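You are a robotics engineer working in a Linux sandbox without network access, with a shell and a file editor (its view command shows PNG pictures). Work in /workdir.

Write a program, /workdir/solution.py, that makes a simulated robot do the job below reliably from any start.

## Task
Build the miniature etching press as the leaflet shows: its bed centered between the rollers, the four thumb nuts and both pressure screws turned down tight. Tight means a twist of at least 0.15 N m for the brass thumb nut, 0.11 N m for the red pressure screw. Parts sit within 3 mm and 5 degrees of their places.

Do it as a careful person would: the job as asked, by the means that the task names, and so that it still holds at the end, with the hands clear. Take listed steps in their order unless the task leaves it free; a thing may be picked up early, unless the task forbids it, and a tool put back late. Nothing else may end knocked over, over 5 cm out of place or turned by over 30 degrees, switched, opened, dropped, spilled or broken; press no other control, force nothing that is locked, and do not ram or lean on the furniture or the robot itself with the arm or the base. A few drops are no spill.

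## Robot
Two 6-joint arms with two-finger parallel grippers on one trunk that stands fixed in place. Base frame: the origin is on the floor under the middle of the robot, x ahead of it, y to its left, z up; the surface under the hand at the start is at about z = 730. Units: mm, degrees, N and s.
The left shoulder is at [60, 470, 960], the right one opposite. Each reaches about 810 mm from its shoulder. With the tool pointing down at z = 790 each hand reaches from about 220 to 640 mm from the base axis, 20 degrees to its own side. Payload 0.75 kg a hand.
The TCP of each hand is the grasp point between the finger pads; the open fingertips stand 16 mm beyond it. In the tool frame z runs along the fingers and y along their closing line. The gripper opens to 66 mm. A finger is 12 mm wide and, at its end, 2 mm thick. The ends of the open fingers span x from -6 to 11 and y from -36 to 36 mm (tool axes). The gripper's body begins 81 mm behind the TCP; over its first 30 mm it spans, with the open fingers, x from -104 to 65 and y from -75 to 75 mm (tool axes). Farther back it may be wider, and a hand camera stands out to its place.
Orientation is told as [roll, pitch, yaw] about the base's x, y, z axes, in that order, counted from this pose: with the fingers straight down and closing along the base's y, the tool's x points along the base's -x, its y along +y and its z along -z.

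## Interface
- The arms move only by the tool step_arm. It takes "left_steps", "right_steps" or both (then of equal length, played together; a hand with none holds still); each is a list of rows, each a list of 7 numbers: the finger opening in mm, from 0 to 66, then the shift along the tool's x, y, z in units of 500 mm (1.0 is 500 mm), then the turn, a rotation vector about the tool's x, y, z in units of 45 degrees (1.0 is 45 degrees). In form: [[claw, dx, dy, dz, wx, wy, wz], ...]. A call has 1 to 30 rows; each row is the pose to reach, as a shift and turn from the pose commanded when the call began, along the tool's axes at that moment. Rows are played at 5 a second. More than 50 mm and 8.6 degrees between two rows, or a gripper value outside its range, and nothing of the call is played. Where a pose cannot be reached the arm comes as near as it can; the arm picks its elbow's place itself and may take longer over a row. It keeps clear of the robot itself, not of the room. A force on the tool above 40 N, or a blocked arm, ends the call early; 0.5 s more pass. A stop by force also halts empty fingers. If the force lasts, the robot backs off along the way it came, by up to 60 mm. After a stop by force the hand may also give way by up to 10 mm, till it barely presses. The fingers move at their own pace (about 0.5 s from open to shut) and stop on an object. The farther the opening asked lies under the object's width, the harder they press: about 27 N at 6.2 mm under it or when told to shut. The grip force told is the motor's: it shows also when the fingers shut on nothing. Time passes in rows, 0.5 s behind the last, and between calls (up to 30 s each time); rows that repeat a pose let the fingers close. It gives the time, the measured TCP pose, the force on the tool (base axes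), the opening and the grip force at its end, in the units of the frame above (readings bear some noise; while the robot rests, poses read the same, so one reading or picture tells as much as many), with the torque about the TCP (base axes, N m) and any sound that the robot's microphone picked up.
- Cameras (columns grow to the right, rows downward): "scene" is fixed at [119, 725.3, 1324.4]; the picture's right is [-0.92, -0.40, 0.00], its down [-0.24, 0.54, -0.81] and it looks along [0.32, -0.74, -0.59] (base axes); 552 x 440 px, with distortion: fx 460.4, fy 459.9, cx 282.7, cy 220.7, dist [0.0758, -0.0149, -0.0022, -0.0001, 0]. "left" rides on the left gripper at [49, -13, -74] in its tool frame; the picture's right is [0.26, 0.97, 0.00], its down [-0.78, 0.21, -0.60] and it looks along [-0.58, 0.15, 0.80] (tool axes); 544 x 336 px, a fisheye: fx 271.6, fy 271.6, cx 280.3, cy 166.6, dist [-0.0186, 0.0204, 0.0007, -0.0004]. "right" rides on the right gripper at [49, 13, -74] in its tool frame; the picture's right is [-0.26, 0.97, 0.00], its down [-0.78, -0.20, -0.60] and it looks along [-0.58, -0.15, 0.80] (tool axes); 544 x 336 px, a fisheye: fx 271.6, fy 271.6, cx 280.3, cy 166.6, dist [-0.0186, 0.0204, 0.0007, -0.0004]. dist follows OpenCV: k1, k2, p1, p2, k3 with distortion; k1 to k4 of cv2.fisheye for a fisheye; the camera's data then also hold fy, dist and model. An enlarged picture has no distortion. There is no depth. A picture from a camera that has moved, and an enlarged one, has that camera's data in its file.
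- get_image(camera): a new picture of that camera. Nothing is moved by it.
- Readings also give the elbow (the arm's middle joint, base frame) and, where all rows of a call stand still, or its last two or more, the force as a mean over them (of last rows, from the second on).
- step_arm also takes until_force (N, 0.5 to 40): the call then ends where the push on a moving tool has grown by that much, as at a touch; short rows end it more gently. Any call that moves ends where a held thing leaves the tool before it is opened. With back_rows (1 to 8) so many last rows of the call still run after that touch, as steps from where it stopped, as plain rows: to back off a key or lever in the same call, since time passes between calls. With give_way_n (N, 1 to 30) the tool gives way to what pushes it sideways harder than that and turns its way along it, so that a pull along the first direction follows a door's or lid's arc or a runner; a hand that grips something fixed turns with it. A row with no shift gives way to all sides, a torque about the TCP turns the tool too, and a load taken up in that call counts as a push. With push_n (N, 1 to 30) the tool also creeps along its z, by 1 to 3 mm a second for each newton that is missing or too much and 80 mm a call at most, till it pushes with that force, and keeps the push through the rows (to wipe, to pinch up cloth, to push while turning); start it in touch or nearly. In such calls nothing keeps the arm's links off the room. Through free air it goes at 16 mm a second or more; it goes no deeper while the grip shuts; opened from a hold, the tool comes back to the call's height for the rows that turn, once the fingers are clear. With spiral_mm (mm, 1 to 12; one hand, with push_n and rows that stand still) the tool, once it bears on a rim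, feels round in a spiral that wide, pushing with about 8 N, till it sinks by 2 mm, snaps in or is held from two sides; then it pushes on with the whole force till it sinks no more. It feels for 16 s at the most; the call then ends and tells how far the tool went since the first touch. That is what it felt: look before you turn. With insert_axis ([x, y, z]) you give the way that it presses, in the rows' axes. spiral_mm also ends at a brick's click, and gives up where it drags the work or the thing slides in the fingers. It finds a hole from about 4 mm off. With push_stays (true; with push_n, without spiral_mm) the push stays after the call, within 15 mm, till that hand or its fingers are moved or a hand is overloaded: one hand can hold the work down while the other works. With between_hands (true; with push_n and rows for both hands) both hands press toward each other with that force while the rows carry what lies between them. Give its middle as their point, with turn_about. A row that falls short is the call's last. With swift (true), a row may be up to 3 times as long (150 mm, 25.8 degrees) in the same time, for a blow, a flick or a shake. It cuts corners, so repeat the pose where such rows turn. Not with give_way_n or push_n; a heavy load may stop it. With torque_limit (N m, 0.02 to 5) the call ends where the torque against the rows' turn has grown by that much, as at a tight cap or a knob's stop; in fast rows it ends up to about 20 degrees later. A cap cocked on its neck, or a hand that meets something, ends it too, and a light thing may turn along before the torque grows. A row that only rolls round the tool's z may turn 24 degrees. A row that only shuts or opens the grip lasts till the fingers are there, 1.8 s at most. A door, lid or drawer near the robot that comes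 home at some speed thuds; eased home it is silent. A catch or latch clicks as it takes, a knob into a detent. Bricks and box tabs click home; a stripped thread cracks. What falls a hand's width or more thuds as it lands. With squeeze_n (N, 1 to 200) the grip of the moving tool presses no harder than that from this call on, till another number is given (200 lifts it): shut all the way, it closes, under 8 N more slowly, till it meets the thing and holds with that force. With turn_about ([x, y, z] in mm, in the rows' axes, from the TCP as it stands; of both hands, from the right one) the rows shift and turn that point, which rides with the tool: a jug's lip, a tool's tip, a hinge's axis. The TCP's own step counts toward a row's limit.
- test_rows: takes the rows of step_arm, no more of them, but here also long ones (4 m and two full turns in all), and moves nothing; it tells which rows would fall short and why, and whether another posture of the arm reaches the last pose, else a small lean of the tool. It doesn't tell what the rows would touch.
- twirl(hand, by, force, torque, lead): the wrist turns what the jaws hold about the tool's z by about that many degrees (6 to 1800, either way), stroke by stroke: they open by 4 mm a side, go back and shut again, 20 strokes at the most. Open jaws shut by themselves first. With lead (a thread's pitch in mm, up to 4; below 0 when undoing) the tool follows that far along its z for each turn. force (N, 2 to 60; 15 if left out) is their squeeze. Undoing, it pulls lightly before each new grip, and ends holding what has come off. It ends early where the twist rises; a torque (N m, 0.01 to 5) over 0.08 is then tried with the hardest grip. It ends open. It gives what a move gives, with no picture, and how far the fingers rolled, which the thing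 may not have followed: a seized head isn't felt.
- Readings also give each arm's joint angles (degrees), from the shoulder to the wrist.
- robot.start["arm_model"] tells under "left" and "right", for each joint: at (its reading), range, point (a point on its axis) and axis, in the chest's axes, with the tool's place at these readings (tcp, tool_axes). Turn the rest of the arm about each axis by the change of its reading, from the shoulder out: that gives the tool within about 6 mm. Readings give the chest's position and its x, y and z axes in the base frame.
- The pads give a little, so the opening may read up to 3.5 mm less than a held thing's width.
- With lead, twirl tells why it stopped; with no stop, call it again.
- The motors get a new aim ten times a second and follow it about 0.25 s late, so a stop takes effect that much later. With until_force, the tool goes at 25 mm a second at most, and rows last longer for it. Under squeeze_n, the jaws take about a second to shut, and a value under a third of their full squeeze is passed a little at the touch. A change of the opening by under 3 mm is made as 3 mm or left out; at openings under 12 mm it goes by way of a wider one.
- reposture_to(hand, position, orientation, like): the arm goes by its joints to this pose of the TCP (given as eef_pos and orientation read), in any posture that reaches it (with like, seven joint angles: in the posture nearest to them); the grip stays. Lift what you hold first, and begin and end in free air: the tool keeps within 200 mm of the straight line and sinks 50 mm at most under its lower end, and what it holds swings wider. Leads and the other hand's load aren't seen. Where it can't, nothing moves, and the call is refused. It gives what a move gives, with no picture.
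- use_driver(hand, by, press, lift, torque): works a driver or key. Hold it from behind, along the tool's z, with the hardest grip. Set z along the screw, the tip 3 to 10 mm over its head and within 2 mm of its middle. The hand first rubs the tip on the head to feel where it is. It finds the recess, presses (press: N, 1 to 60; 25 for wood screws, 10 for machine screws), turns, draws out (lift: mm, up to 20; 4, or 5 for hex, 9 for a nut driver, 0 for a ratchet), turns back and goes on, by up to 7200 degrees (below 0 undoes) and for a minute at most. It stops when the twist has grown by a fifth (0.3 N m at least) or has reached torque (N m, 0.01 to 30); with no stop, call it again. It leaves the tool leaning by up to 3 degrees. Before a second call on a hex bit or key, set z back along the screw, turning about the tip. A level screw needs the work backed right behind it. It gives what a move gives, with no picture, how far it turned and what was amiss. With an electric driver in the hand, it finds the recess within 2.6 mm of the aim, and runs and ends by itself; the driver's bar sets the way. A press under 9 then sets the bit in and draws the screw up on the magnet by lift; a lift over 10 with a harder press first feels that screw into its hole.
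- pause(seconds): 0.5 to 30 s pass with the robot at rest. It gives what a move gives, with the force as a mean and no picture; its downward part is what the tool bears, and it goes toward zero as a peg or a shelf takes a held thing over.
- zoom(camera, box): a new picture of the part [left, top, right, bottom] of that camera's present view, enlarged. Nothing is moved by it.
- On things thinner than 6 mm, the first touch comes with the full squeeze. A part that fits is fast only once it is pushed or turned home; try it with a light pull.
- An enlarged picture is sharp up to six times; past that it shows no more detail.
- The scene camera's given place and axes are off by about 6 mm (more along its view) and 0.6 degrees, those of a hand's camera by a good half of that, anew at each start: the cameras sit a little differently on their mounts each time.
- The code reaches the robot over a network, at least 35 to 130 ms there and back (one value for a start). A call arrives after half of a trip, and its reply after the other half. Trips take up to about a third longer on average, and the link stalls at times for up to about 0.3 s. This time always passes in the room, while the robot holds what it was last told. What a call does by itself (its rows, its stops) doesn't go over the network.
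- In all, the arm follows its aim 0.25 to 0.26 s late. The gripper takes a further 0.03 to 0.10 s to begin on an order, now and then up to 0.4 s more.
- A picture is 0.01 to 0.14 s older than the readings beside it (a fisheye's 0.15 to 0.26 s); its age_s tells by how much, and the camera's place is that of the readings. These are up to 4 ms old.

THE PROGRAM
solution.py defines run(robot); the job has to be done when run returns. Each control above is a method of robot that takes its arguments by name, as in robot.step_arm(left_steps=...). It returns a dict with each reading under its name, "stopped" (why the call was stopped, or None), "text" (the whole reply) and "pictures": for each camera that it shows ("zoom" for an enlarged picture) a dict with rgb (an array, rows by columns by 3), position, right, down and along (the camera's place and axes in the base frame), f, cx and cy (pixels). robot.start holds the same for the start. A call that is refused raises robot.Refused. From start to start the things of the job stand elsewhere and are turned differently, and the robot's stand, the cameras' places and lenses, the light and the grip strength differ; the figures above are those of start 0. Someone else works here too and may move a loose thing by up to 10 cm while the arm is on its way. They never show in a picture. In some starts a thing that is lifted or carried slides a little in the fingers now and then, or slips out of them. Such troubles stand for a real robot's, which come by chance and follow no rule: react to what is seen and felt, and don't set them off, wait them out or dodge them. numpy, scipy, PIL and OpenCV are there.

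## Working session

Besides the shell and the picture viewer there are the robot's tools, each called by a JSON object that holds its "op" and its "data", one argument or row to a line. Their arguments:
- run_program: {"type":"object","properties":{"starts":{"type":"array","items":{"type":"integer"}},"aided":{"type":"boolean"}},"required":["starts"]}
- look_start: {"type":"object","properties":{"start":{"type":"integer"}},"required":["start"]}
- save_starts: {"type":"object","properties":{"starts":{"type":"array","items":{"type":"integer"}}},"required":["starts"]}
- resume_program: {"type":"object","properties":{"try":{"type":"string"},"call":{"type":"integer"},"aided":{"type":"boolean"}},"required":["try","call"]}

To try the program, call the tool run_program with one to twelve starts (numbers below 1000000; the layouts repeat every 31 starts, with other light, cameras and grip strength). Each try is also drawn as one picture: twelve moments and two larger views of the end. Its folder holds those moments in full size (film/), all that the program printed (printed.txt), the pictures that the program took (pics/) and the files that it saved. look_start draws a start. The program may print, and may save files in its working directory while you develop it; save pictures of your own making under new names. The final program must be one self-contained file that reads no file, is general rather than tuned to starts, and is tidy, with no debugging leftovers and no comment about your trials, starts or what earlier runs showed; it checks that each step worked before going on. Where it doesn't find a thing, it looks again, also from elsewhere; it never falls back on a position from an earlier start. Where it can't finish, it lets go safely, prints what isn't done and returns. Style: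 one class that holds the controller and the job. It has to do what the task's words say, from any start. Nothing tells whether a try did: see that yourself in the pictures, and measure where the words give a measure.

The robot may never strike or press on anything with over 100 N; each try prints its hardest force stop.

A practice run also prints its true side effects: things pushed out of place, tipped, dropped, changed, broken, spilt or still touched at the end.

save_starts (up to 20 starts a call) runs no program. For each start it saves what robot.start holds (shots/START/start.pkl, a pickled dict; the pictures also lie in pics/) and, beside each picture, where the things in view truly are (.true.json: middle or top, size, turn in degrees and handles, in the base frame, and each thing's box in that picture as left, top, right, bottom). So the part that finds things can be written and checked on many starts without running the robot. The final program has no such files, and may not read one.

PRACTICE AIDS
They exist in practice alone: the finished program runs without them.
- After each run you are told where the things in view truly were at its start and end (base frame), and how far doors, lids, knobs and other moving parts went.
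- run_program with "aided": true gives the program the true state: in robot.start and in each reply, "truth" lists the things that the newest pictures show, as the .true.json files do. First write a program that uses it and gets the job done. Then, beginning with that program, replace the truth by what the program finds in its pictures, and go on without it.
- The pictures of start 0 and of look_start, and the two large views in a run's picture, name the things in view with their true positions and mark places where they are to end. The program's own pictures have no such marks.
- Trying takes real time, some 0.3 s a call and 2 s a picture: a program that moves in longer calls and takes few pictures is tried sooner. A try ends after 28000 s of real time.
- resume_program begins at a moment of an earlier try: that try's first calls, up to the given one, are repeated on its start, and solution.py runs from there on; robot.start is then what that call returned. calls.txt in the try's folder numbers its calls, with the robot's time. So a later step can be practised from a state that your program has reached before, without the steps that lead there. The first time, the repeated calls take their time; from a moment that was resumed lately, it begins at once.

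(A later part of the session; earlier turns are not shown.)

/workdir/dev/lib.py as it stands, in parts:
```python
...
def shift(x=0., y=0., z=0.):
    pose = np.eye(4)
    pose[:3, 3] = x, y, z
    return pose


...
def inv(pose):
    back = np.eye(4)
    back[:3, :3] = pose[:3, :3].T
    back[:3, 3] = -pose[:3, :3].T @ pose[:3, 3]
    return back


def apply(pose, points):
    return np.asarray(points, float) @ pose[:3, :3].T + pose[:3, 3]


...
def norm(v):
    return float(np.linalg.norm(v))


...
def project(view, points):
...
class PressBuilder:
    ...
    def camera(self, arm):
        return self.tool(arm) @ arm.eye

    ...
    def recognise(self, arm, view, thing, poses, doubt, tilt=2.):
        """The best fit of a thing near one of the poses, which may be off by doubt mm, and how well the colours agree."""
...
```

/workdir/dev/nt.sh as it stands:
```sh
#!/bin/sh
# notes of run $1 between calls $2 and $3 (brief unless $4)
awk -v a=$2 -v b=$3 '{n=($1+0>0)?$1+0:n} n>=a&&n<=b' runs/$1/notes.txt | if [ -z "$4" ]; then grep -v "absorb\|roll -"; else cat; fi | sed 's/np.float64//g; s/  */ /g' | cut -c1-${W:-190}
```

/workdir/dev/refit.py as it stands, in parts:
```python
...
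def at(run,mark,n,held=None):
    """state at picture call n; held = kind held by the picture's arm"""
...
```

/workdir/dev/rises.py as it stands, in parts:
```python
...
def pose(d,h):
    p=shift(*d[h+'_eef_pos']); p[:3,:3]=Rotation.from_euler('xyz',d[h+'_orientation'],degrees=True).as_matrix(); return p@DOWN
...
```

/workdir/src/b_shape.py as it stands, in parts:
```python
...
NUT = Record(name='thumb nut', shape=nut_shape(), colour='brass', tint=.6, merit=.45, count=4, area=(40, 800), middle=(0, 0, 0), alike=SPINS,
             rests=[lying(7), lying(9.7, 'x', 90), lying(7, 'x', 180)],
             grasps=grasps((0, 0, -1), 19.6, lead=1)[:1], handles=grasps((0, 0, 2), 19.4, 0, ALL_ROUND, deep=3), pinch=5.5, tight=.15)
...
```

```bash
cd /workdir && cat > /tmp/t3.py <<'E'
exec(open('/workdir/dev/refit.py').read())
import re
for run,ns in (('042_start41',(969,973)),('042_start34',(784,)),('042_start38',(704,))):
    marks=sorted(int(re.findall(r'state_(\d+)',f)[0]) for f in glob.glob(f'/workdir/runs/{run}/state_*'))
    for n in ns:
        mk=min(m for m in marks if m>n)
        s,arm,view=at(run,mk,n)
        for t in s.things:
            if t.kind is NUT and t.host is s.frame:
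                p=apply(inv(s.camera(arm)),t.pose[:3,3]); u=project(view,p)[0]
                if (np.abs(u-272)<150).all():
                    for h in (0,4,7):
                        f=s.recognise(arm,view,t,[shift(z=h)@t.pose],3,1.5)
                        print(run,n,h,'score %.2f'%f.score,f.good,len(f.points),np.linalg.inv(f.information).diagonal()[:3],(s.camera(arm)@f.pose-t.pose)[:3,3],'dist',norm(p))
E
python3 /tmp/t3.py 2>&1 | grep -v " see "; W=200 dev/nt.sh 042_start41 960 985 all; grep -h "see_seated" runs/042_*/notes.txt | awk '{print $3,$5,$6}' | sort | uniq -c
```

```text
042_start41 969 0 score 0.41 True 425 [0.01 0.02 0.2 ] [0.82 0.13 2.13] dist 149.4826166075945
042_start41 969 4 score 0.70 True 425 [0.01 0.01 0.13] [ 0.14 -0.68  5.9 ] dist 149.4826166075945
042_start41 969 7 score 0.69 True 428 [0.   0.01 0.04] [ 0.05 -0.92  6.38] dist 149.4826166075945
042_start41 973 0 score 0.56 True 283 [0.08 0.25 1.98] [0.73 0.74 1.63] dist 222.71002190870078
042_start41 973 4 score 0.76 True 282 [0.01 0.03 0.22] [ 0.11 -0.44  5.5 ] dist 222.71002190870078
042_start41 973 7 score 0.78 True 280 [0.01 0.03 0.19] [-0.12 -0.81  6.4 ] dist 222.71002190870078
042_start34 784 0 score 0.76 True 425 [0.   0.   0.05] [-0.07  0.35  1.22] dist 170.4911422640581
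042_start34 784 4 score 0.69 True 426 [0.01 0.01 0.11] [-0.53  0.82  2.93] dist 170.4911422640581
042_start34 784 7 score 0.43 True 428 [0.02 0.02 0.22] [-1.05  1.27  4.99] dist 170.4911422640581
042_start38 704 0 score 0.76 True 427 [0.01 0.01 0.06] [0.01 0.46 2.32] dist 156.82850014369788
042_start38 704 4 score 0.75 True 425 [0.12 0.19 2.34] [-0.3   0.67  3.12] dist 156.82850014369788
042_start38 704 7 score 0.50 True 428 [0.01 0.01 0.09] [-1.03  1.26  5.6 ] dist 156.82850014369788
960 see_seated True s0.73 thumb nut [ 30.15 41.97 104.6 ] tilt 0.3
961 roll 299 op 14 () 0.08 t 1180 tip [31.04 39.07 97.55] left 1 F [-0.5, -0.7, 3.6] Mz 0.1 w 18.4 18.0 
962 roll -299 op 33 () t 1184 tip [30.91 37.27 96.44] left 299 F [-5.4, -8.5, 0.0] Mz -0.05 w 32.6 0.0 
963 see_seated True s0.73 thumb nut [ 30.53 41.86 103.96] tilt 0.6
964 rise 40 [ 0.83 -0.15 41.9 ]
968 see frame s0.83 n84 t0.96 b0.00 [-0.89 0.35 -1.27 -0.26 -0.15 -0.3 ]
968 absorb right frame score 0.83 chi 0.5 inn [-1.06 0.12 -1.27 -0.26 -0.15 -0.27] [ 1.29 0.26 -0.68 -1.65 -1.06 -0.13] [278.5 -23.31 -3.9 ]
969 see_seated False s0.69 thumb nut [ 30.53 41.86 103.96] tilt 0.6
972 see frame s0.86 n170 t0.92 b0.00 [-1.19 0.22 0.15 0.13 -0.14 0.13]
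972 absorb right frame score 0.86 chi 1.4 inn [-0.83 0.21 0.15 0.13 -0.14 0.3 ] [ 1.16 0.39 -0.9 -1.62 -0.92 0.03] [278.14 -23.27 -4.07]
973 see_seated False s0.79 thumb nut [ 30.53 41.86 103.96] tilt 0.6
976 see frame s0.88 n230 t0.96 b0.00 [ 0.97 -1.18 -0.92 0.19 0.01 0.06]
976 absorb right frame score 0.88 chi 1.8 inn [ 1.19 -0.39 -0.92 0.19 0.01 -0.2 ] [ 1.31 0.37 -0.9 -1.64 -0.88 -0.03] [277.86 -24.05 -3.81]
977 see_seated True s0.83 thumb nut [ 29.67 41.94 104.66] tilt 0.2
977 !!!! FAILED RuntimeError('the thumb nut is not where it was') t 1196.2 ['screw_on', 'turn_down', 'wind_back', 'reach_head', 'close_in']
982 see frame s0.87 n87 t0.97 b0.00 [ 0.05 0.39 -0.43 -0.19 -0.03 -0.14]
982 absorb right frame score 0.87 chi 0.7 inn [-0.15 0.11 -0.43 -0.19 -0.03 -0.14] [ 1.3 0.27 -0.79 -1.63 -0.93 -0.17] [278.08 -23.78 -3.82]
983 see_seated True s0.75 thumb nut [ 30.21 41.46 105.09] tilt 0.8
985 hop err [-0.45 2.94 -0.05] [ 0.1 -0.72 -0.05] droop [ 0.24 0.49 0.34 -0.15 -0.14 0.22]
      1 False bed [
      1 False bed [-0.25
      2 False pressure screw
      8 False thumb nut
     11 True bed [
      1 True bed [-0.06
      1 True bed [-0.17
      1 True bed [-0.25
      1 True bed [-0.28
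      1 True bed [-0.34
      1 True bed [-0.39
      1 True bed [-0.45
      1 True bed [-0.5
      1 True bed [-0.51
      1 True bed [-0.63
      1 True bed [-0.72
      1 True bed [-0.74
      1 True bed [-0.83
      1 True bed [-1.02
      1 True bed [-1.06
      1 True bed [-1.09
      1 True bed [-1.43
     16 True bridge [
      1 True bridge [-0.1
      1 True bridge [-0.2
      1 True bridge [-0.29
      1 True bridge [-0.37
      1 True bridge [-0.41
      1 True bridge [-0.62
      1 True bridge [-0.83
      1 True bridge [-1.05
      1 True bridge [-1.13
      1 True bridge [-1.18
     12 True handwheel roller
     26 True lower bearing
     76 True plain roller
    225 True pressure screw
    593 True thumb nut
     28 True upper bearing
```

```bash
cd /workdir && W=200 dev/nt.sh 042_start41 1394 1500 | grep -v "hop err" | tail -22; echo; W=200 dev/nt.sh 042_start37 425 760 | grep -v "hop err\|rise\| see \|sink" | head -90
```

```text
1394 see frame s0.88 n244 t0.90 b0.00 [0.02 0.38 0.34 0.11 0.1 7.99]
1394 -- insert right thumb nut [ 30. -42. 99.1] t 1753.6
1399 held thumb nut s0.76 n359 change [-0.07 0.03 0.04 0.16 0.27 -0.03] pos [-0.01 -0.05 8.5 ] w 18.0
1400 see frame s0.75 n252 t0.91 b0.00 [-1.25 -0.17 -0.3 -0.06 0.2 0.04]
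1402 held thumb nut s0.73 n359 change [ 0.1 -0.03 -0.04 -0.18 -0.36 0.04] pos [-0.1 -0.08 8.56] w 18.0
1403 see frame s0.78 n232 t0.93 b0.00 [ 0.4 0.61 0.37 0.13 -0.1 0.04]
1405 STOP stopped in row 5 (right hand): the force on the tool passed its limit at 46 N (the readings are from after the stop); the commanded pose is now the measured one
1405 !!!! FAILED RuntimeError('stopped in row 5 (right hand): the force on the tool passed its limit at 46 N (the readings are from after the stop); the commanded pose is now the measured one') t 1769
1408 ==== MARK withdraw t 1771.7
1409 rise 39 [ 0.39 0.07 43.68]
1409 -- aside thumb nut
1409 !!!! FAILED RuntimeError('there is no place to put the thumb nut') t 1773.9 ['withdraw', 'put_aside', 'put_aside']
1410 -- aside thumb nut
1410 !!!! FAILED RuntimeError('there is no place to put the thumb nut') t 1774.7 ['withdraw', 'put_aside', 'put_aside']
1416 see frame s0.88 n245 t0.92 b0.00 [-0.25 -0.21 -0.37 -0.06 0.03 8.11]
1416 -- aside thumb nut
1416 !!!! FAILED RuntimeError('there is no place to put the thumb nut') t 1781.3 ['withdraw', 'put_aside', 'put_aside']

426 let go plain roller [0.1 0.2 0.1] [-0.1 0.1 0. ] [-0.1 0. 0. ] [-0.9 0. 40.3]
428 see_seated True s0.79 plain roller [-3.6 0.76 64.68] tilt 0.2
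433 see_seated True s0.79 plain roller [-3.32 1.87 62.76] tilt 0.2
433 seated -2 plain roller [-3.32 1.87 -1.44] 0.3 TRUE [-4. 1.1 62. ]
433 !!!! FAILED RuntimeError("the plain roller isn't down in its place") t 546.5 ['lay', 'confirm']
435 -- slide plain roller [-3.32 1.87 -1.44]
441 see_seated True s0.86 plain roller [-3.33 1.63 64.84] tilt 0.6
445 see_seated True s0.89 plain roller [-3.34 1.71 64.88] tilt 0.6
448 see_seated True s0.90 plain roller [-3.43 1.92 65.09] tilt 1.0
453 held plain rol s0.88 n140 change [-0. 0.15 0.07 -0.18 -0. -0.1 ] pos [ 3.45 -0. 11.05] w 25.2
469 let go plain roller [ 0. -0.2 0. ] [-0.2 0.5 0.1] [ 0.5 -1. -0.1] [ 0.4 -1.7 41.4]
471 see_seated True s0.87 plain roller [-1.97 -1.58 63.35] tilt 0.8
476 see_seated True s0.87 plain roller [-2.09 -1.31 65.39] tilt 1.2
476 seated -2 plain roller [-2.09 -1.31 1.19] 1.3 TRUE [-2.1 -2.9 62. ]
476 !!!! FAILED RuntimeError("the plain roller isn't down in its place") t 585.6 ['lay', 'confirm']
481 -- slide plain roller [-2.09 -1.31 1.19]
485 see_seated True s0.89 plain roller [-1.87 -1.79 65.57] tilt 1.4
489 see_seated True s0.88 plain roller [-1.84 -1.8 64.97] tilt 1.3
492 see_seated True s0.88 plain roller [-1.82 -1.78 64.88] tilt 1.2
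496 held plain rol s0.87 n148 change [-0.03 -0.15 -0.23 -0.16 0. -0.65] pos [ 2.68 -0.03 12.06] w 25.2
512 let go plain roller [ 0. -0.1 0.1] [ 0.2 -0.5 0. ] [-0.7 0. -0.2] [ 0.1 -1.3 41.3]
514 see_seated True s0.84 plain roller [ 1.47 2.39 63.15] tilt 0.9
519 see_seated True s0.87 plain roller [ 1.24 3. 65.04] tilt 1.0
519 seated -2 plain roller [1.24 3. 0.84] 1.3 TRUE [ 1.1 2. 63. ]
519 !!!! FAILED RuntimeError("the plain roller isn't down in its place") t 623.5 ['lay', 'confirm']
521 -- slide plain roller [1.24 3. 0.84]
525 see_seated True s0.88 plain roller [ 1.61 2.8 64.87] tilt 0.9
529 see_seated True s0.86 plain roller [ 2.08 1.59 65.6 ] tilt 0.9
532 see_seated True s0.86 plain roller [ 1.54 2.78 64.89] tilt 1.1
536 held plain rol s0.87 n137 change [ 0.03 -0.03 -0.23 -0.29 0.01 -0.95] pos [ 3.65 -0.03 12.12] w 25.2
552 let go plain roller [ 0.5 -0.6 0.1] [-0.1 0.5 0. ] [-0.6 -0.6 0. ] [-0.1 -0.4 41. ]
554 see_seated True s0.87 plain roller [-0.75 -1.5 63.82] tilt 0.6
559 see_seated True s0.83 plain roller [-0.87 -1.42 65.26] tilt 1.1
563 see_seated True s0.88 plain roller [-0.98 -2.14 65.1 ] tilt 1.7
567 see_seated True s0.93 plain roller [-1.07 -2.57 65.42] tilt 1.3
567 seated -2 plain roller [-1.07 -2.57 1.22] 1.4 TRUE [-1.1 -3. 63. ]
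567 !!!! FAILED RuntimeError("the plain roller isn't down in its place") t 665.1 ['lay', 'confirm']
573 id bridge s0.87 n340 b0.00 i0.99 t0.90 w1.00 [303.06 163.66 735. ]
574 id thumb nut s0.83 n63 b0.00 i0.96 t1.00 w0.98 [ 392.79 -303.48 737. ]
575 id thumb nut s0.87 n80 b0.00 i0.96 t1.00 w0.99 [ 308.56 -187.63 737. ]
576 id thumb nut s0.90 n99 b0.00 i0.97 t1.00 w0.93 [ 372.91 -125.29 737. ]
580 id bridge s0.87 n337 b0.00 i0.99 t0.90 w1.00 [568.68 292.61 735. ]
581 id upper bea s0.83 n491 b0.29 i0.98 t0.61 w1.00 [406.22 292.25 741. ]
588 rest options [('0.83 0.83', []), ('0.83 0.83', [])]
588 id roller re s0.83 n176 b0.00 i1.00 t1.00 w0.99 [ 534.75 -150.9 730. ]
589 id upper bea s0.85 n396 b0.07 i0.99 t0.86 w1.00 [480.23 249.61 741. ]
595 id thumb nut s0.84 n152 b0.00 i0.97 t1.00 w0.99 [ 377.3 -125.82 737. ]
599 id screw blo s0.80 n259 b0.00 i1.00 t0.83 w1.00 [ 464.52 -292.4 730. ]
600 id pressure s0.74 n232 b0.00 i0.99 t0.96 w0.85 [ 473.53 -325.01 758. ]
601 id pressure s0.74 n218 b0.00 i0.99 t1.00 w0.84 [ 467.54 -273.55 758. ]
603 id thumb nut s0.05 n152 b0.74 i0.36 t0.23 w0.99 [ 581.15 -130.25 737. ]
608 id thumb nut s0.80 n106 b0.00 i0.97 t1.00 w0.99 [ 495.61 -475.48 737. ]
617 id bridge s0.36 n196 b0.36 i0.99 t0.62 w0.85 [317.46 149.25 735. ]
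621 id bridge s0.57 n96 b0.16 i1.00 t0.60 w0.51 [288.99 183.3 738. ]
647 id bridge s0.89 n237 b0.00 i0.99 t0.85 w0.70 [315.31 154.42 735. ]
658 id upper bea s0.86 n373 b0.12 i0.99 t0.66 w0.79 [482.27 254.97 741. ]
658 -- slide plain roller [-1.07 -2.57 1.22]
662 see_seated True s0.84 plain roller [-0.34 -2.09 65.27] tilt 0.8
666 see_seated True s0.86 plain roller [-0.61 -2.19 64.61] tilt 0.2
669 see_seated True s0.87 plain roller [-0.7 -2.05 64.6 ] tilt 0.8
673 held plain rol s0.90 n145 change [-0.02 0.43 0.02 0.09 -0. -0.23] pos [ 4.2 -0.02 11.14] w 25.2
689 let go plain roller [ 0.4 -1. 0.1] [0.2 0.4 0.6] [ 0.4 -0.5 -0.4] [-0.7 -0.1 40.8]
691 see_seated True s0.89 plain roller [ 0.46 1.67 63.35] tilt 1.0
696 see_seated True s0.88 plain roller [ 0.38 2.04 65.42] tilt 1.2
696 seated -2 plain roller [0.38 2.04 1.22] 1.1 TRUE [ 0. 1. 63.]
696 !!!! FAILED RuntimeError("the plain roller isn't down in its place") t 780.0 ['lay', 'confirm']
701 -- slide plain roller [0.38 2.04 1.22]
705 see_seated True s0.89 plain roller [ 0.52 1.99 65.6 ] tilt 0.6
709 see_seated True s0.86 plain roller [ 0.78 1.69 64.58] tilt 0.9
712 see_seated True s0.87 plain roller [ 0.68 1.71 64.52] tilt 0.9
716 held plain rol s0.84 n143 change [-0.04 0.15 0.37 0.48 0. -0.04] pos [ 3.3 -0.04 11.17] w 25.2
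731 let go plain roller [ 0.4 -0.8 0.1] [ 0.1 0.1 -0.1] [0. 0.5 0. ] [-0.4 0.3 40.3]
733 see_seated True s0.89 plain roller [ 0.54 -1.72 64.46] tilt 1.1
738 see_seated True s0.86 plain roller [ 0.37 -1.35 65.11] tilt 1.1
742 see_seated True s0.84 plain roller [ 0.19 -2.15 65.2 ] tilt 0.2
746 see_seated True s0.89 plain roller [ 0.22 -1.85 65.18] tilt 1.0
746 seated -2 plain roller [ 0.22 -1.85 0.98] 1.0 TRUE [-0.1 -2. 63. ]
746 !!!! FAILED RuntimeError("the plain roller isn't down in its place") t 824.4 ['lay', 'confirm']
748 -- slide plain roller [ 0.22 -1.85 0.98]
752 see_seated True s0.87 plain roller [ 0.55 -1.87 65.19] tilt 0.9
756 see_seated True s0.88 plain roller [ 0.6 -1.79 64.92] tilt 1.0
759 see_seated True s0.88 plain roller [ 0.65 -1.98 65.19] tilt 0.9
```

```bash
cd /workdir && cat dev/calls.py; python3 dev/calls.py 042_start37 449 470 right; python3 dev/calls.py 042_start37 712 732 right;  W=200 dev/nt.sh 042_start37 400 428 | tail -22;  W=200 dev/nt.sh 042_start37 760 800 | head -20
```

```text
import sys; sys.path.insert(0,'/workdir/dev')
from util import *
np.set_printoptions(precision=2,suppress=True,linewidth=200)
L=load(sys.argv[1]); a,b=int(sys.argv[2]),int(sys.argv[3]); hand=sys.argv[4] if len(sys.argv)>4 else None
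for n,name,kw,d,c in L:
    if a<=n<=b and name not in('zoom','get_image','start'):
        h=hand or kw.get('hand') or ('left' if 'left_steps' in kw else 'right')
        k={x:(np.array(y[-1]) *[1,500,500,500,45,45,45],len(y)) if 'steps' in x else y for x,y in kw.items() if x not in('hand','like')}
        txt=[l for l in d['text'].split('\n') if not l.startswith(('left_','right_','t:','chest'))]
        print(n,name,h,k,'\n    ',d['t'],d[h+'_eef_pos'],d[h+'_orientation'],'F',d[h+'_ft_force'],'M',d[h+'_moment'],'w',d[h+'_gripper_width'],d[h+'_gripper_force'],'q',d[h+'_joint angles'],' '.join(txt)[:600])
449 step_arm right {'left_steps': (array([40.  ,  0.51,  0.47, 14.98,  0.  ,  0.  ,  0.  ]), 6)} 
     565.0 [342.1, -448.3, 956.0] [0.1, -2.7, 1.7] F [7.0, 1.0, 0.6] M [-0.05, 0.08, 0.05] w 42.3 0.0 q [4.4, -12.2, 0.0, 123.8, 0.0, 65.8, 2.6] left joints allow a turn about the tool's z of: [150.0, -190.0]
450 step_arm right {'left_steps': (array([40.  ,  0.19,  0.18,  5.64,  0.  ,  0.  ,  0.  ]), 2)} 
     565.9 [342.1, -448.3, 956.0] [0.1, -2.7, 1.7] F [6.7, 1.8, 0.1] M [-0.02, 0.07, 0.07] w 42.3 0.0 q [4.4, -12.2, 0.0, 123.8, 0.0, 65.8, 2.6] left joints allow a turn about the tool's z of: [150.0, -190.0]
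451 step_arm right {'left_steps': (array([40.  ,  0.05,  0.05,  1.5 ,  0.  ,  0.  ,  0.  ]), 1)} 
     566.7 [342.1, -448.3, 956.0] [0.1, -2.7, 1.7] F [5.9, 1.1, -0.1] M [0.01, 0.11, 0.07] w 42.3 0.0 q [4.4, -12.2, 0.0, 123.8, 0.0, 65.8, 2.6] left joints allow a turn about the tool's z of: [150.0, -190.0]
452 step_arm right {'left_steps': (array([0., 0., 0., 0., 0., 0., 0.]), 1)} 
     567.7 [342.1, -448.3, 956.0] [0.1, -2.7, 1.7] F [6.5, 0.8, 1.1] M [0.02, 0.1, 0.07] w 42.3 0.1 q [4.4, -12.2, 0.0, 123.8, 0.0, 65.8, 2.6] left joints allow a turn about the tool's z of: [150.0, -190.0]
454 step_arm right {'left_steps': (array([ 0.  , -1.19,  1.61, -0.01,  0.  ,  0.  ,  0.  ]), 1)} 
     568.6 [342.1, -448.3, 956.0] [0.1, -2.7, 1.7] F [6.4, -0.2, 0.5] M [-0.02, 0.11, 0.08] w 42.3 0.1 q [4.4, -12.2, 0.0, 123.8, 0.0, 65.8, 2.6] left joints allow a turn about the tool's z of: [150.0, -190.0]
455 step_arm right {'left_steps': (array([ 0.  , -1.19,  1.61, -0.01,  0.  ,  0.  ,  0.  ]), 1)} 
     569.3 [342.1, -448.3, 956.0] [0.1, -2.7, 1.7] F [6.2, 1.6, 0.8] M [-0.01, 0.12, 0.07] w 42.3 0.0 q [4.4, -12.2, 0.0, 123.8, 0.0, 65.8, 2.6] left joints allow a turn about the tool's z of: [150.0, -190.0]
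456 step_arm right {'left_steps': (array([ 0.  , -0.99,  1.74, -0.02,  0.  ,  0.  ,  0.  ]), 1)} 
     570.1 [342.1, -448.3, 956.0] [0.1, -2.7, 1.7] F [6.6, 0.2, 1.1] M [0.0, 0.07, 0.06] w 42.3 0.1 q [4.4, -12.2, 0.0, 123.8, 0.0, 65.8, 2.6] left joints allow a turn about the tool's z of: [150.0, -190.0]
457 step_arm right {'left_steps': (array([ 0.  , -0.66,  1.89, -0.04,  0.  ,  0.  ,  0.  ]), 1)} 
     570.9 [342.1, -448.3, 956.0] [0.1, -2.7, 1.7] F [6.3, 0.7, 0.2] M [-0.01, 0.1, 0.1] w 42.3 0.0 q [4.4, -12.2, 0.0, 123.8, 0.0, 65.8, 2.6] left joints allow a turn about the tool's z of: [150.0, -190.0]
458 step_arm right {'left_steps': (array([ 0.  ,  0.36,  1.97, -0.07,  0.  ,  0.  ,  0.  ]), 1)} 
     571.7 [342.1, -448.3, 956.0] [0.1, -2.7, 1.7] F [6.9, 2.0, 0.8] M [-0.03, 0.09, 0.07] w 42.3 0.0 q [4.4, -12.2, 0.0, 123.8, 0.0, 65.8, 2.6] left joints allow a turn about the tool's z of: [150.0, -190.0]
459 step_arm right {'left_steps': (array([ 0.  ,  0.53,  1.93, -0.08,  0.  ,  0.  ,  0.  ]), 1)} 
     572.5 [342.1, -448.3, 956.0] [0.1, -2.7, 1.7] F [6.9, 1.1, 0.5] M [-0.01, 0.08, 0.03] w 42.3 0.0 q [4.4, -12.2, 0.0, 123.8, 0.0, 65.8, 2.6] left joints allow a turn about the tool's z of: [150.0, -190.0]
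460 step_arm right {'left_steps': (array([ 0.  ,  0.6 ,  1.91, -0.08,  0.  ,  0.  ,  0.  ]), 1)} 
     573.3 [342.1, -448.3, 956.0] [0.1, -2.7, 1.7] F [7.2, 0.7, 0.4] M [-0.02, 0.08, 0.08] w 42.3 0.2 q [4.4, -12.2, 0.0, 123.8, 0.0, 65.8, 2.6] left joints allow a turn about the tool's z of: [150.0, -190.0]
461 step_arm right {'left_steps': (array([ 0.  ,  0.94,  1.77, -0.09,  0.  ,  0.  ,  0.  ]), 1)} 
     574.0 [342.1, -448.3, 956.0] [0.1, -2.7, 1.7] F [5.9, 1.0, 1.1] M [0.02, 0.08, 0.06] w 42.3 0.0 q [4.4, -12.2, 0.0, 123.8, 0.0, 65.8, 2.6] left joints allow a turn about the tool's z of: [150.0, -190.0]
462 step_arm right {'left_steps': (array([ 0.  ,  0.99,  1.73, -0.09,  0.  ,  0.  ,  0.  ]), 1)} 
     574.8 [342.1, -448.3, 956.0] [0.1, -2.7, 1.7] F [6.9, 1.6, -0.3] M [0.03, 0.12, 0.07] w 42.3 0.0 q [4.4, -12.2, 0.0, 123.8, 0.0, 65.8, 2.6] left joints allow a turn about the tool's z of: [150.0, -200.0]
463 step_arm right {'left_steps': (array([ 0.  ,  1.02,  1.72, -0.09,  0.  ,  0.  ,  0.  ]), 1)} 
     575.6 [342.1, -448.3, 956.0] [0.1, -2.7, 1.7] F [6.5, 0.7, 0.5] M [-0.02, 0.06, 0.09] w 42.3 0.0 q [4.4, -12.2, 0.0, 123.8, 0.0, 65.8, 2.6] left joints allow a turn about the tool's z of: [150.0, -200.0]
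464 step_arm right {'left_steps': (array([ 0.  ,  1.07,  1.69, -0.09,  0.  ,  0.  ,  0.  ]), 1)} 
     576.3 [342.1, -448.3, 956.0] [0.1, -2.7, 1.7] F [5.5, 0.6, 0.9] M [0.03, 0.1, 0.08] w 42.3 0.0 q [4.4, -12.2, 0.0, 123.8, 0.0, 65.8, 2.6] left joints allow a turn about the tool's z of: [150.0, -200.0]
465 step_arm right {'left_steps': (array([ 0.  ,  1.16,  1.63, -0.09,  0.  ,  0.  ,  0.  ]), 1)} 
     577.1 [342.1, -448.3, 956.0] [0.1, -2.7, 1.7] F [6.3, 0.2, 1.6] M [0.01, 0.11, 0.05] w 42.3 0.2 q [4.4, -12.2, 0.0, 123.8, 0.0, 65.8, 2.6] left joints allow a turn about the tool's z of: [150.0, -200.0]
466 step_arm right {'left_steps': (array([  0.  , -10.13, -13.63, -10.07,  -0.25,  -1.23,   0.87]), 1)} 
     577.9 [342.1, -448.3, 956.0] [0.1, -2.7, 1.7] F [5.9, 1.2, 2.1] M [-0.02, 0.08, 0.02] w 42.3 0.1 q [4.4, -12.2, 0.0, 123.8, 0.0, 65.8, 2.6] left joints allow a turn about the tool's z of: [150.0, -200.0]
467 step_arm right {'left_steps': (array([28.7,  0. ,  0. ,  0. ,  0. ,  0. ,  0. ]), 1)} 
     579.1 [342.1, -448.3, 956.0] [0.1, -2.7, 1.7] F [6.0, 1.8, 0.4] M [0.03, 0.07, 0.06] w 42.3 0.0 q [4.4, -12.2, 0.0, 123.8, 0.0, 65.8, 2.6] left joints allow a turn about the tool's z of: [150.0, -200.0]
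468 step_arm right {'left_steps': (array([34.2,  0. ,  0. ,  0. ,  0. ,  0. ,  0. ]), 1)} 
     579.9 [342.1, -448.3, 956.0] [0.1, -2.7, 1.7] F [6.1, 1.0, 1.8] M [0.01, 0.07, 0.05] w 42.3 0.0 q [4.4, -12.2, 0.0, 123.8, 0.0, 65.8, 2.6] left joints allow a turn about the tool's z of: [150.0, -200.0]
469 step_arm right {'left_steps': (array([ 34.2 ,  -4.29,  -1.11, -50.44,  -0.37,  -1.05,   0.3 ]), 8)} 
     582.1 [342.1, -448.3, 956.0] [0.1, -2.7, 1.7] F [6.2, 0.8, 0.5] M [0.0, 0.09, 0.05] w 42.3 0.0 q [4.4, -12.2, 0.0, 123.8, 0.0, 65.8, 2.6] left joints allow a turn about the tool's z of: [150.0, -200.0]
713 step_arm right {'left_steps': (array([40.  ,  0.93,  0.58, 14.96,  0.  ,  0.  ,  0.  ]), 6)} 
     798.7 [343.0, -446.8, 956.9] [0.3, -2.8, 2.4] F [6.6, 1.4, 1.3] M [-0.04, 0.08, 0.09] w 66.1 0.0 q [4.6, -12.2, 0.0, 123.5, 0.2, 65.9, 2.0] left joints allow a turn about the tool's z of: [150.0, -200.0]
714 step_arm right {'left_steps': (array([40.  ,  0.45,  0.28,  7.24,  0.  ,  0.  ,  0.  ]), 3)} 
     799.9 [343.0, -446.8, 956.9] [0.3, -2.8, 2.4] F [6.3, 0.9, 0.3] M [-0.08, 0.09, 0.07] w 66.1 0.1 q [4.6, -12.2, 0.0, 123.5, 0.2, 65.9, 2.0] left joints allow a turn about the tool's z of: [150.0, -200.0]
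715 step_arm right {'left_steps': (array([0., 0., 0., 0., 0., 0., 0.]), 1)} 
     801.0 [343.0, -446.8, 956.9] [0.3, -2.8, 2.4] F [6.4, 0.7, 1.5] M [-0.1, 0.07, 0.11] w 66.1 0.2 q [4.6, -12.2, 0.0, 123.5, 0.2, 65.9, 2.0] left joints allow a turn about the tool's z of: [150.0, -200.0]
717 step_arm right {'left_steps': (array([ 0.  , -1.87, -0.02,  0.12,  0.  ,  0.  ,  0.  ]), 1)} 
     802.0 [343.0, -446.8, 956.9] [0.3, -2.8, 2.4] F [6.2, 1.1, 0.8] M [-0.03, 0.12, 0.07] w 66.1 0.0 q [4.6, -12.2, 0.0, 123.5, 0.2, 65.9, 2.0] left joints allow a turn about the tool's z of: [150.0, -200.0]
718 step_arm right {'left_steps': (array([ 0.  , -1.91, -0.  ,  0.12,  0.  ,  0.  ,  0.  ]), 1)} 
     802.8 [343.0, -446.8, 956.9] [0.3, -2.8, 2.4] F [5.8, 1.0, 1.2] M [-0.01, 0.12, 0.07] w 66.1 0.1 q [4.6, -12.2, 0.0, 123.5, 0.2, 65.9, 2.0] left joints allow a turn about the tool's z of: [150.0, -200.0]
719 step_arm right {'left_steps': (array([ 0.  , -0.93, -0.57,  0.08,  0.  ,  0.  ,  0.  ]), 1)} 
     803.5 [343.0, -446.8, 956.9] [0.3, -2.8, 2.4] F [6.3, 2.1, 0.4] M [-0.05, 0.09, 0.1] w 66.1 0.1 q [4.6, -12.2, 0.0, 123.5, 0.2, 65.9, 2.0] left joints allow a turn about the tool's z of: [150.0, -200.0]
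720 step_arm right {'left_steps': (array([ 0.  , -0.7 , -0.71,  0.07,  0.  ,  0.  ,  0.  ]), 1)} 
     804.3 [343.0, -446.8, 956.9] [0.3, -2.8, 2.4] F [5.6, 0.5, 1.5] M [-0.04, 0.07, 0.09] w 66.1 0.1 q [4.6, -12.2, 0.0, 123.5, 0.2, 65.9, 2.0] left joints allow a turn about the tool's z of: [150.0, -200.0]
721 step_arm right {'left_steps': (array([ 0.  ,  0.82, -0.57, -0.03,  0.  ,  0.  ,  0.  ]), 1)} 
     805.1 [343.0, -446.8, 956.9] [0.3, -2.8, 2.4] F [6.7, 1.1, 0.4] M [-0.07, 0.09, 0.09] w 66.1 0.0 q [4.6, -12.2, 0.0, 123.5, 0.2, 65.9, 2.0] left joints allow a turn about the tool's z of: [150.0, -200.0]
722 step_arm right {'left_steps': (array([ 0.  ,  0.87, -0.5 , -0.03,  0.  ,  0.  ,  0.  ]), 1)} 
     805.9 [343.0, -446.8, 956.9] [0.3, -2.8, 2.4] F [6.5, 1.5, 0.3] M [-0.05, 0.05, 0.09] w 66.1 0.0 q [4.6, -12.2, 0.0, 123.5, 0.2, 65.9, 2.0] left joints allow a turn about the tool's z of: [150.0, -200.0]
723 step_arm right {'left_steps': (array([ 0.  ,  0.89, -0.45, -0.04,  0.  ,  0.  ,  0.  ]), 1)} 
     806.6 [343.0, -446.8, 956.9] [0.3, -2.8, 2.4] F [6.5, 1.2, 0.9] M [-0.04, 0.08, 0.1] w 66.1 0.1 q [4.6, -12.2, 0.0, 123.5, 0.2, 65.9, 2.0] left joints allow a turn about the tool's z of: [150.0, -200.0]
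724 step_arm right {'left_steps': (array([ 0.  ,  0.91, -0.4 , -0.04,  0.  ,  0.  ,  0.  ]), 1)} 
     807.4 [343.0, -446.8, 956.9] [0.3, -2.8, 2.4] F [6.7, 0.6, 0.4] M [-0.06, 0.08, 0.09] w 66.1 0.1 q [4.6, -12.2, 0.0, 123.5, 0.2, 65.9, 2.0] left joints allow a turn about the tool's z of: [150.0, -200.0]
725 step_arm right {'left_steps': (array([ 0.  ,  0.91, -0.42, -0.04,  0.  ,  0.  ,  0.  ]), 1)} 
     808.2 [342.9, -446.8, 956.9] [0.3, -2.8, 2.4] F [5.9, 0.8, 0.6] M [-0.05, 0.11, 0.09] w 66.1 0.0 q [4.6, -12.2, 0.0, 123.5, 0.2, 65.9, 2.0] left joints allow a turn about the tool's z of: [150.0, -200.0]
726 step_arm right {'left_steps': (array([ 0.  ,  0.95, -0.32, -0.05,  0.  ,  0.  ,  0.  ]), 1)} 
     809.0 [343.0, -446.8, 956.9] [0.3, -2.8, 2.4] F [6.5, 0.6, 0.6] M [-0.03, 0.06, 0.1] w 66.1 0.0 q [4.6, -12.2, 0.0, 123.5, 0.2, 65.9, 2.0] left joints allow a turn about the tool's z of: [150.0, -200.0]
727 step_arm right {'left_steps': (array([ 0.  ,  0.93, -0.37, -0.04,  0.  ,  0.  ,  0.  ]), 1)} 
     809.8 [342.9, -446.8, 956.9] [0.3, -2.8, 2.4] F [6.0, 0.7, 0.7] M [-0.03, 0.08, 0.13] w 66.1 0.1 q [4.6, -12.2, 0.0, 123.5, 0.2, 65.9, 2.0] left joints allow a turn about the tool's z of: [150.0, -200.0]
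728 step_arm right {'left_steps': (array([  0.  ,  -6.66,   8.82, -11.02,  -1.04,  -1.87,  -0.5 ]), 1)} 
     810.5 [342.9, -446.8, 956.9] [0.3, -2.8, 2.4] F [5.5, 0.5, 0.1] M [-0.08, 0.08, 0.09] w 66.1 0.1 q [4.6, -12.2, 0.0, 123.5, 0.2, 65.9, 2.0] left joints allow a turn about the tool's z of: [150.0, -200.0]
729 step_arm right {'left_steps': (array([28.7,  0. ,  0. ,  0. ,  0. ,  0. ,  0. ]), 1)} 
     811.5 [342.9, -446.8, 956.9] [0.3, -2.8, 2.4] F [6.9, 1.7, 0.3] M [-0.05, 0.09, 0.06] w 66.1 0.1 q [4.6, -12.2, 0.0, 123.5, 0.2, 65.9, 2.0] left joints allow a turn about the tool's z of: [150.0, -200.0]
730 step_arm right {'left_steps': (array([34.2,  0. ,  0. ,  0. ,  0. ,  0. ,  0. ]), 1)} 
     812.5 [342.9, -446.8, 956.9] [0.3, -2.8, 2.4] F [6.8, 0.6, 0.2] M [-0.05, 0.12, 0.09] w 66.1 0.1 q [4.6, -12.2, 0.0, 123.5, 0.2, 65.9, 2.0] left joints allow a turn about the tool's z of: [150.0, -200.0]
731 step_arm right {'left_steps': (array([ 34.2 ,  -5.81,  -0.65, -49.99,  -0.44,  -1.05,   0.31]), 8)} 
     814.6 [342.9, -446.8, 956.9] [0.3, -2.8, 2.4] F [7.0, 0.5, 1.9] M [-0.04, 0.09, 0.05] w 66.1 0.1 q [4.6, -12.2, 0.0, 123.5, 0.2, 65.9, 2.0] left joints allow a turn about the tool's z of: [150.0, -200.0]
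401 see roller rest s0.78 n402 t0.91 b0.06 [ 0.68 -1.44 -0.01 0.65 1.02 -0.11]
402 hop err [-1.82 0.11 -2.67] [-0.32 0.04 -0.32] droop [ 0.41 0.6 0.35 -0.04 0.16 0.09]
403 see roller rest s0.74 n367 t0.90 b0.08 [-0.05 0.05 0.16 0.84 0.73 -0.02]
404 hop err [ 0.57 -0.1 1.47] [ 0.13 -0.14 -0. ] droop [0.37 0.5 0.38 0.03 0.12 0.01]
405 see roller rest s0.77 n395 t0.90 b0.07 [ 0.03 0.28 0.06 0.82 0.85 -0.01]
407 sink 22.2 short 0.6 moved [ 0.18 0.27 -21.59] F [1.5, 1.0, 3.2]
409 rise 40 [-3.23 0.67 31.71]
410 held plain rol s0.86 n140 change [ 0.18 0.06 -3.07 1.27 0. 0.01] pos [ 3.04 -0.18 13.83] w 25.2
410 -- insert right plain roller [ 0. 0. 64.2] t 518.4
414 held plain rol s0.81 n142 change [ 0.12 0.18 -0.44 0.38 0. 0.01] pos [ 2.85 -0.3 14.26] w 25.2
415 see frame s0.78 n218 t0.89 b0.00 [-0.89 -1.67 -5.27 -0.26 -0.19 0.32]
416 hop err [-1.49 2.55 -1.64] [ 0.25 -0.35 -0.17] droop [ 0.29 0.64 0.37 -0.05 -0.04 0.14]
417 hop err [ 0.63 -0.87 -1.04] [-0.04 0.15 -0.07] droop [ 0.2 0.74 0.4 -0.1 -0.01 0. ]
418 held plain rol s0.80 n138 change [-0.27 -0.46 1.19 -0.93 -0. -0.03] pos [ 3.34 -0.03 13.09] w 25.2
419 see frame s0.71 n256 t0.89 b0.00 [ 1.98 -0.44 0.02 -0.09 -0.1 0.16]
421 hop err [-0.69 0.74 0.67] [-0.16 -0.08 0.29] droop [ 0.22 0.75 0.31 -0. 0.07 0.12]
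422 sink 4.5 short 0.4 moved [-0.18 0.02 -4.1 ] F [-0.4, 1.5, 2.6]
422 inserted [-0.92 0.78 1.36 0.07 0. -0.29]
426 rise 40 [-0.74 0.83 40.35]
426 let go plain roller [0.1 0.2 0.1] [-0.1 0.1 0. ] [-0.1 0. 0. ] [-0.9 0. 40.3]
427 see frame s0.75 n240 t0.85 b0.00 [-1.7 0.16 0.72 -0.1 0.36 0.03]
428 see_seated True s0.79 plain roller [-3.6 0.76 64.68] tilt 0.2
761 sink 19.4 short 0.6 moved [ -0.75 0.34 -18.81] F [0.3, 0.2, 2.2]
763 held plain rol s0.90 n149 change [ 0.01 -0.24 0.09 -0.14 -0. 0.31] pos [ 1.57 0.01 10.89] w 25.2
778 rise 40 [-0.1 -0.28 41.02]
778 let go plain roller [ 0.6 -0.8 0.2] [0. 0.1 0.7] [-0.2 0.2 0.9] [-0.4 -0.4 40.8]
779 see frame s0.81 n273 t0.86 b0.00 [-1.01 -0.1 2.35 0.05 0.24 0.07]
780 see_seated True s0.86 plain roller [-0.02 -0.38 63.77] tilt 0.5
780 seated 1 plain roller [-0.02 -0.38 -0.43] 1.0 TRUE [-1. -1. 63.]
780 ==== MARK lay plain roller t 855.5
780 -- take left upper bearing [482.24 246.92 741. ] cost 1.1 tilt 10 t 855.5
784 see upper bearing s0.87 n235 t0.94 b0.08 [-2.91 -1.17 0.44 -0.65 0.39 -0.6 ]
786 hop err [ 0.45 2.68 -1.55] [ 0.24 -0.42 -0.06] droop [-0.48 0.54 0.52 0.49 0.32 -0.64]
787 see upper bearing s0.80 n527 t0.80 b0.11 [ 0.6 -0.14 -0.43 -0.18 0.86 0.45]
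788 hop err [0.26 0.47 0.34] [-0.33 0.26 0.16] droop [-0.44 0.45 0.69 0.23 0.14 -0.54]
789 see upper bearing s0.79 n510 t0.81 b0.14 [-0.12 -0.06 -0.21 -0.29 0.66 -0.03]
790 sink 11.0 short -1.3 moved [ -0.44 -0.07 -12.24] F [-4.8, 4.6, 3.1]
792 rise 40 [ 1.05 -0.32 40.21]
793 held upper bea s0.80 n429 change [-0.05 0.06 0.07 0.84 0.9 0.5 ] pos [ 2.51 -0.06 19.58] w 18.2
793 -- insert left upper bearing [ 0. -42. 67.6] t 871.9
797 held upper bea s0.82 n424 change [ 0.05 0.1 0.31 0. -0.16 -0.31] pos [ 2.62 -0.16 19.28] w 18.2
798 see frame s0.84 n196 t0.83 b0.00 [ 1.7 2.29 -2.05 0.65 -0.65 -0.03]
```

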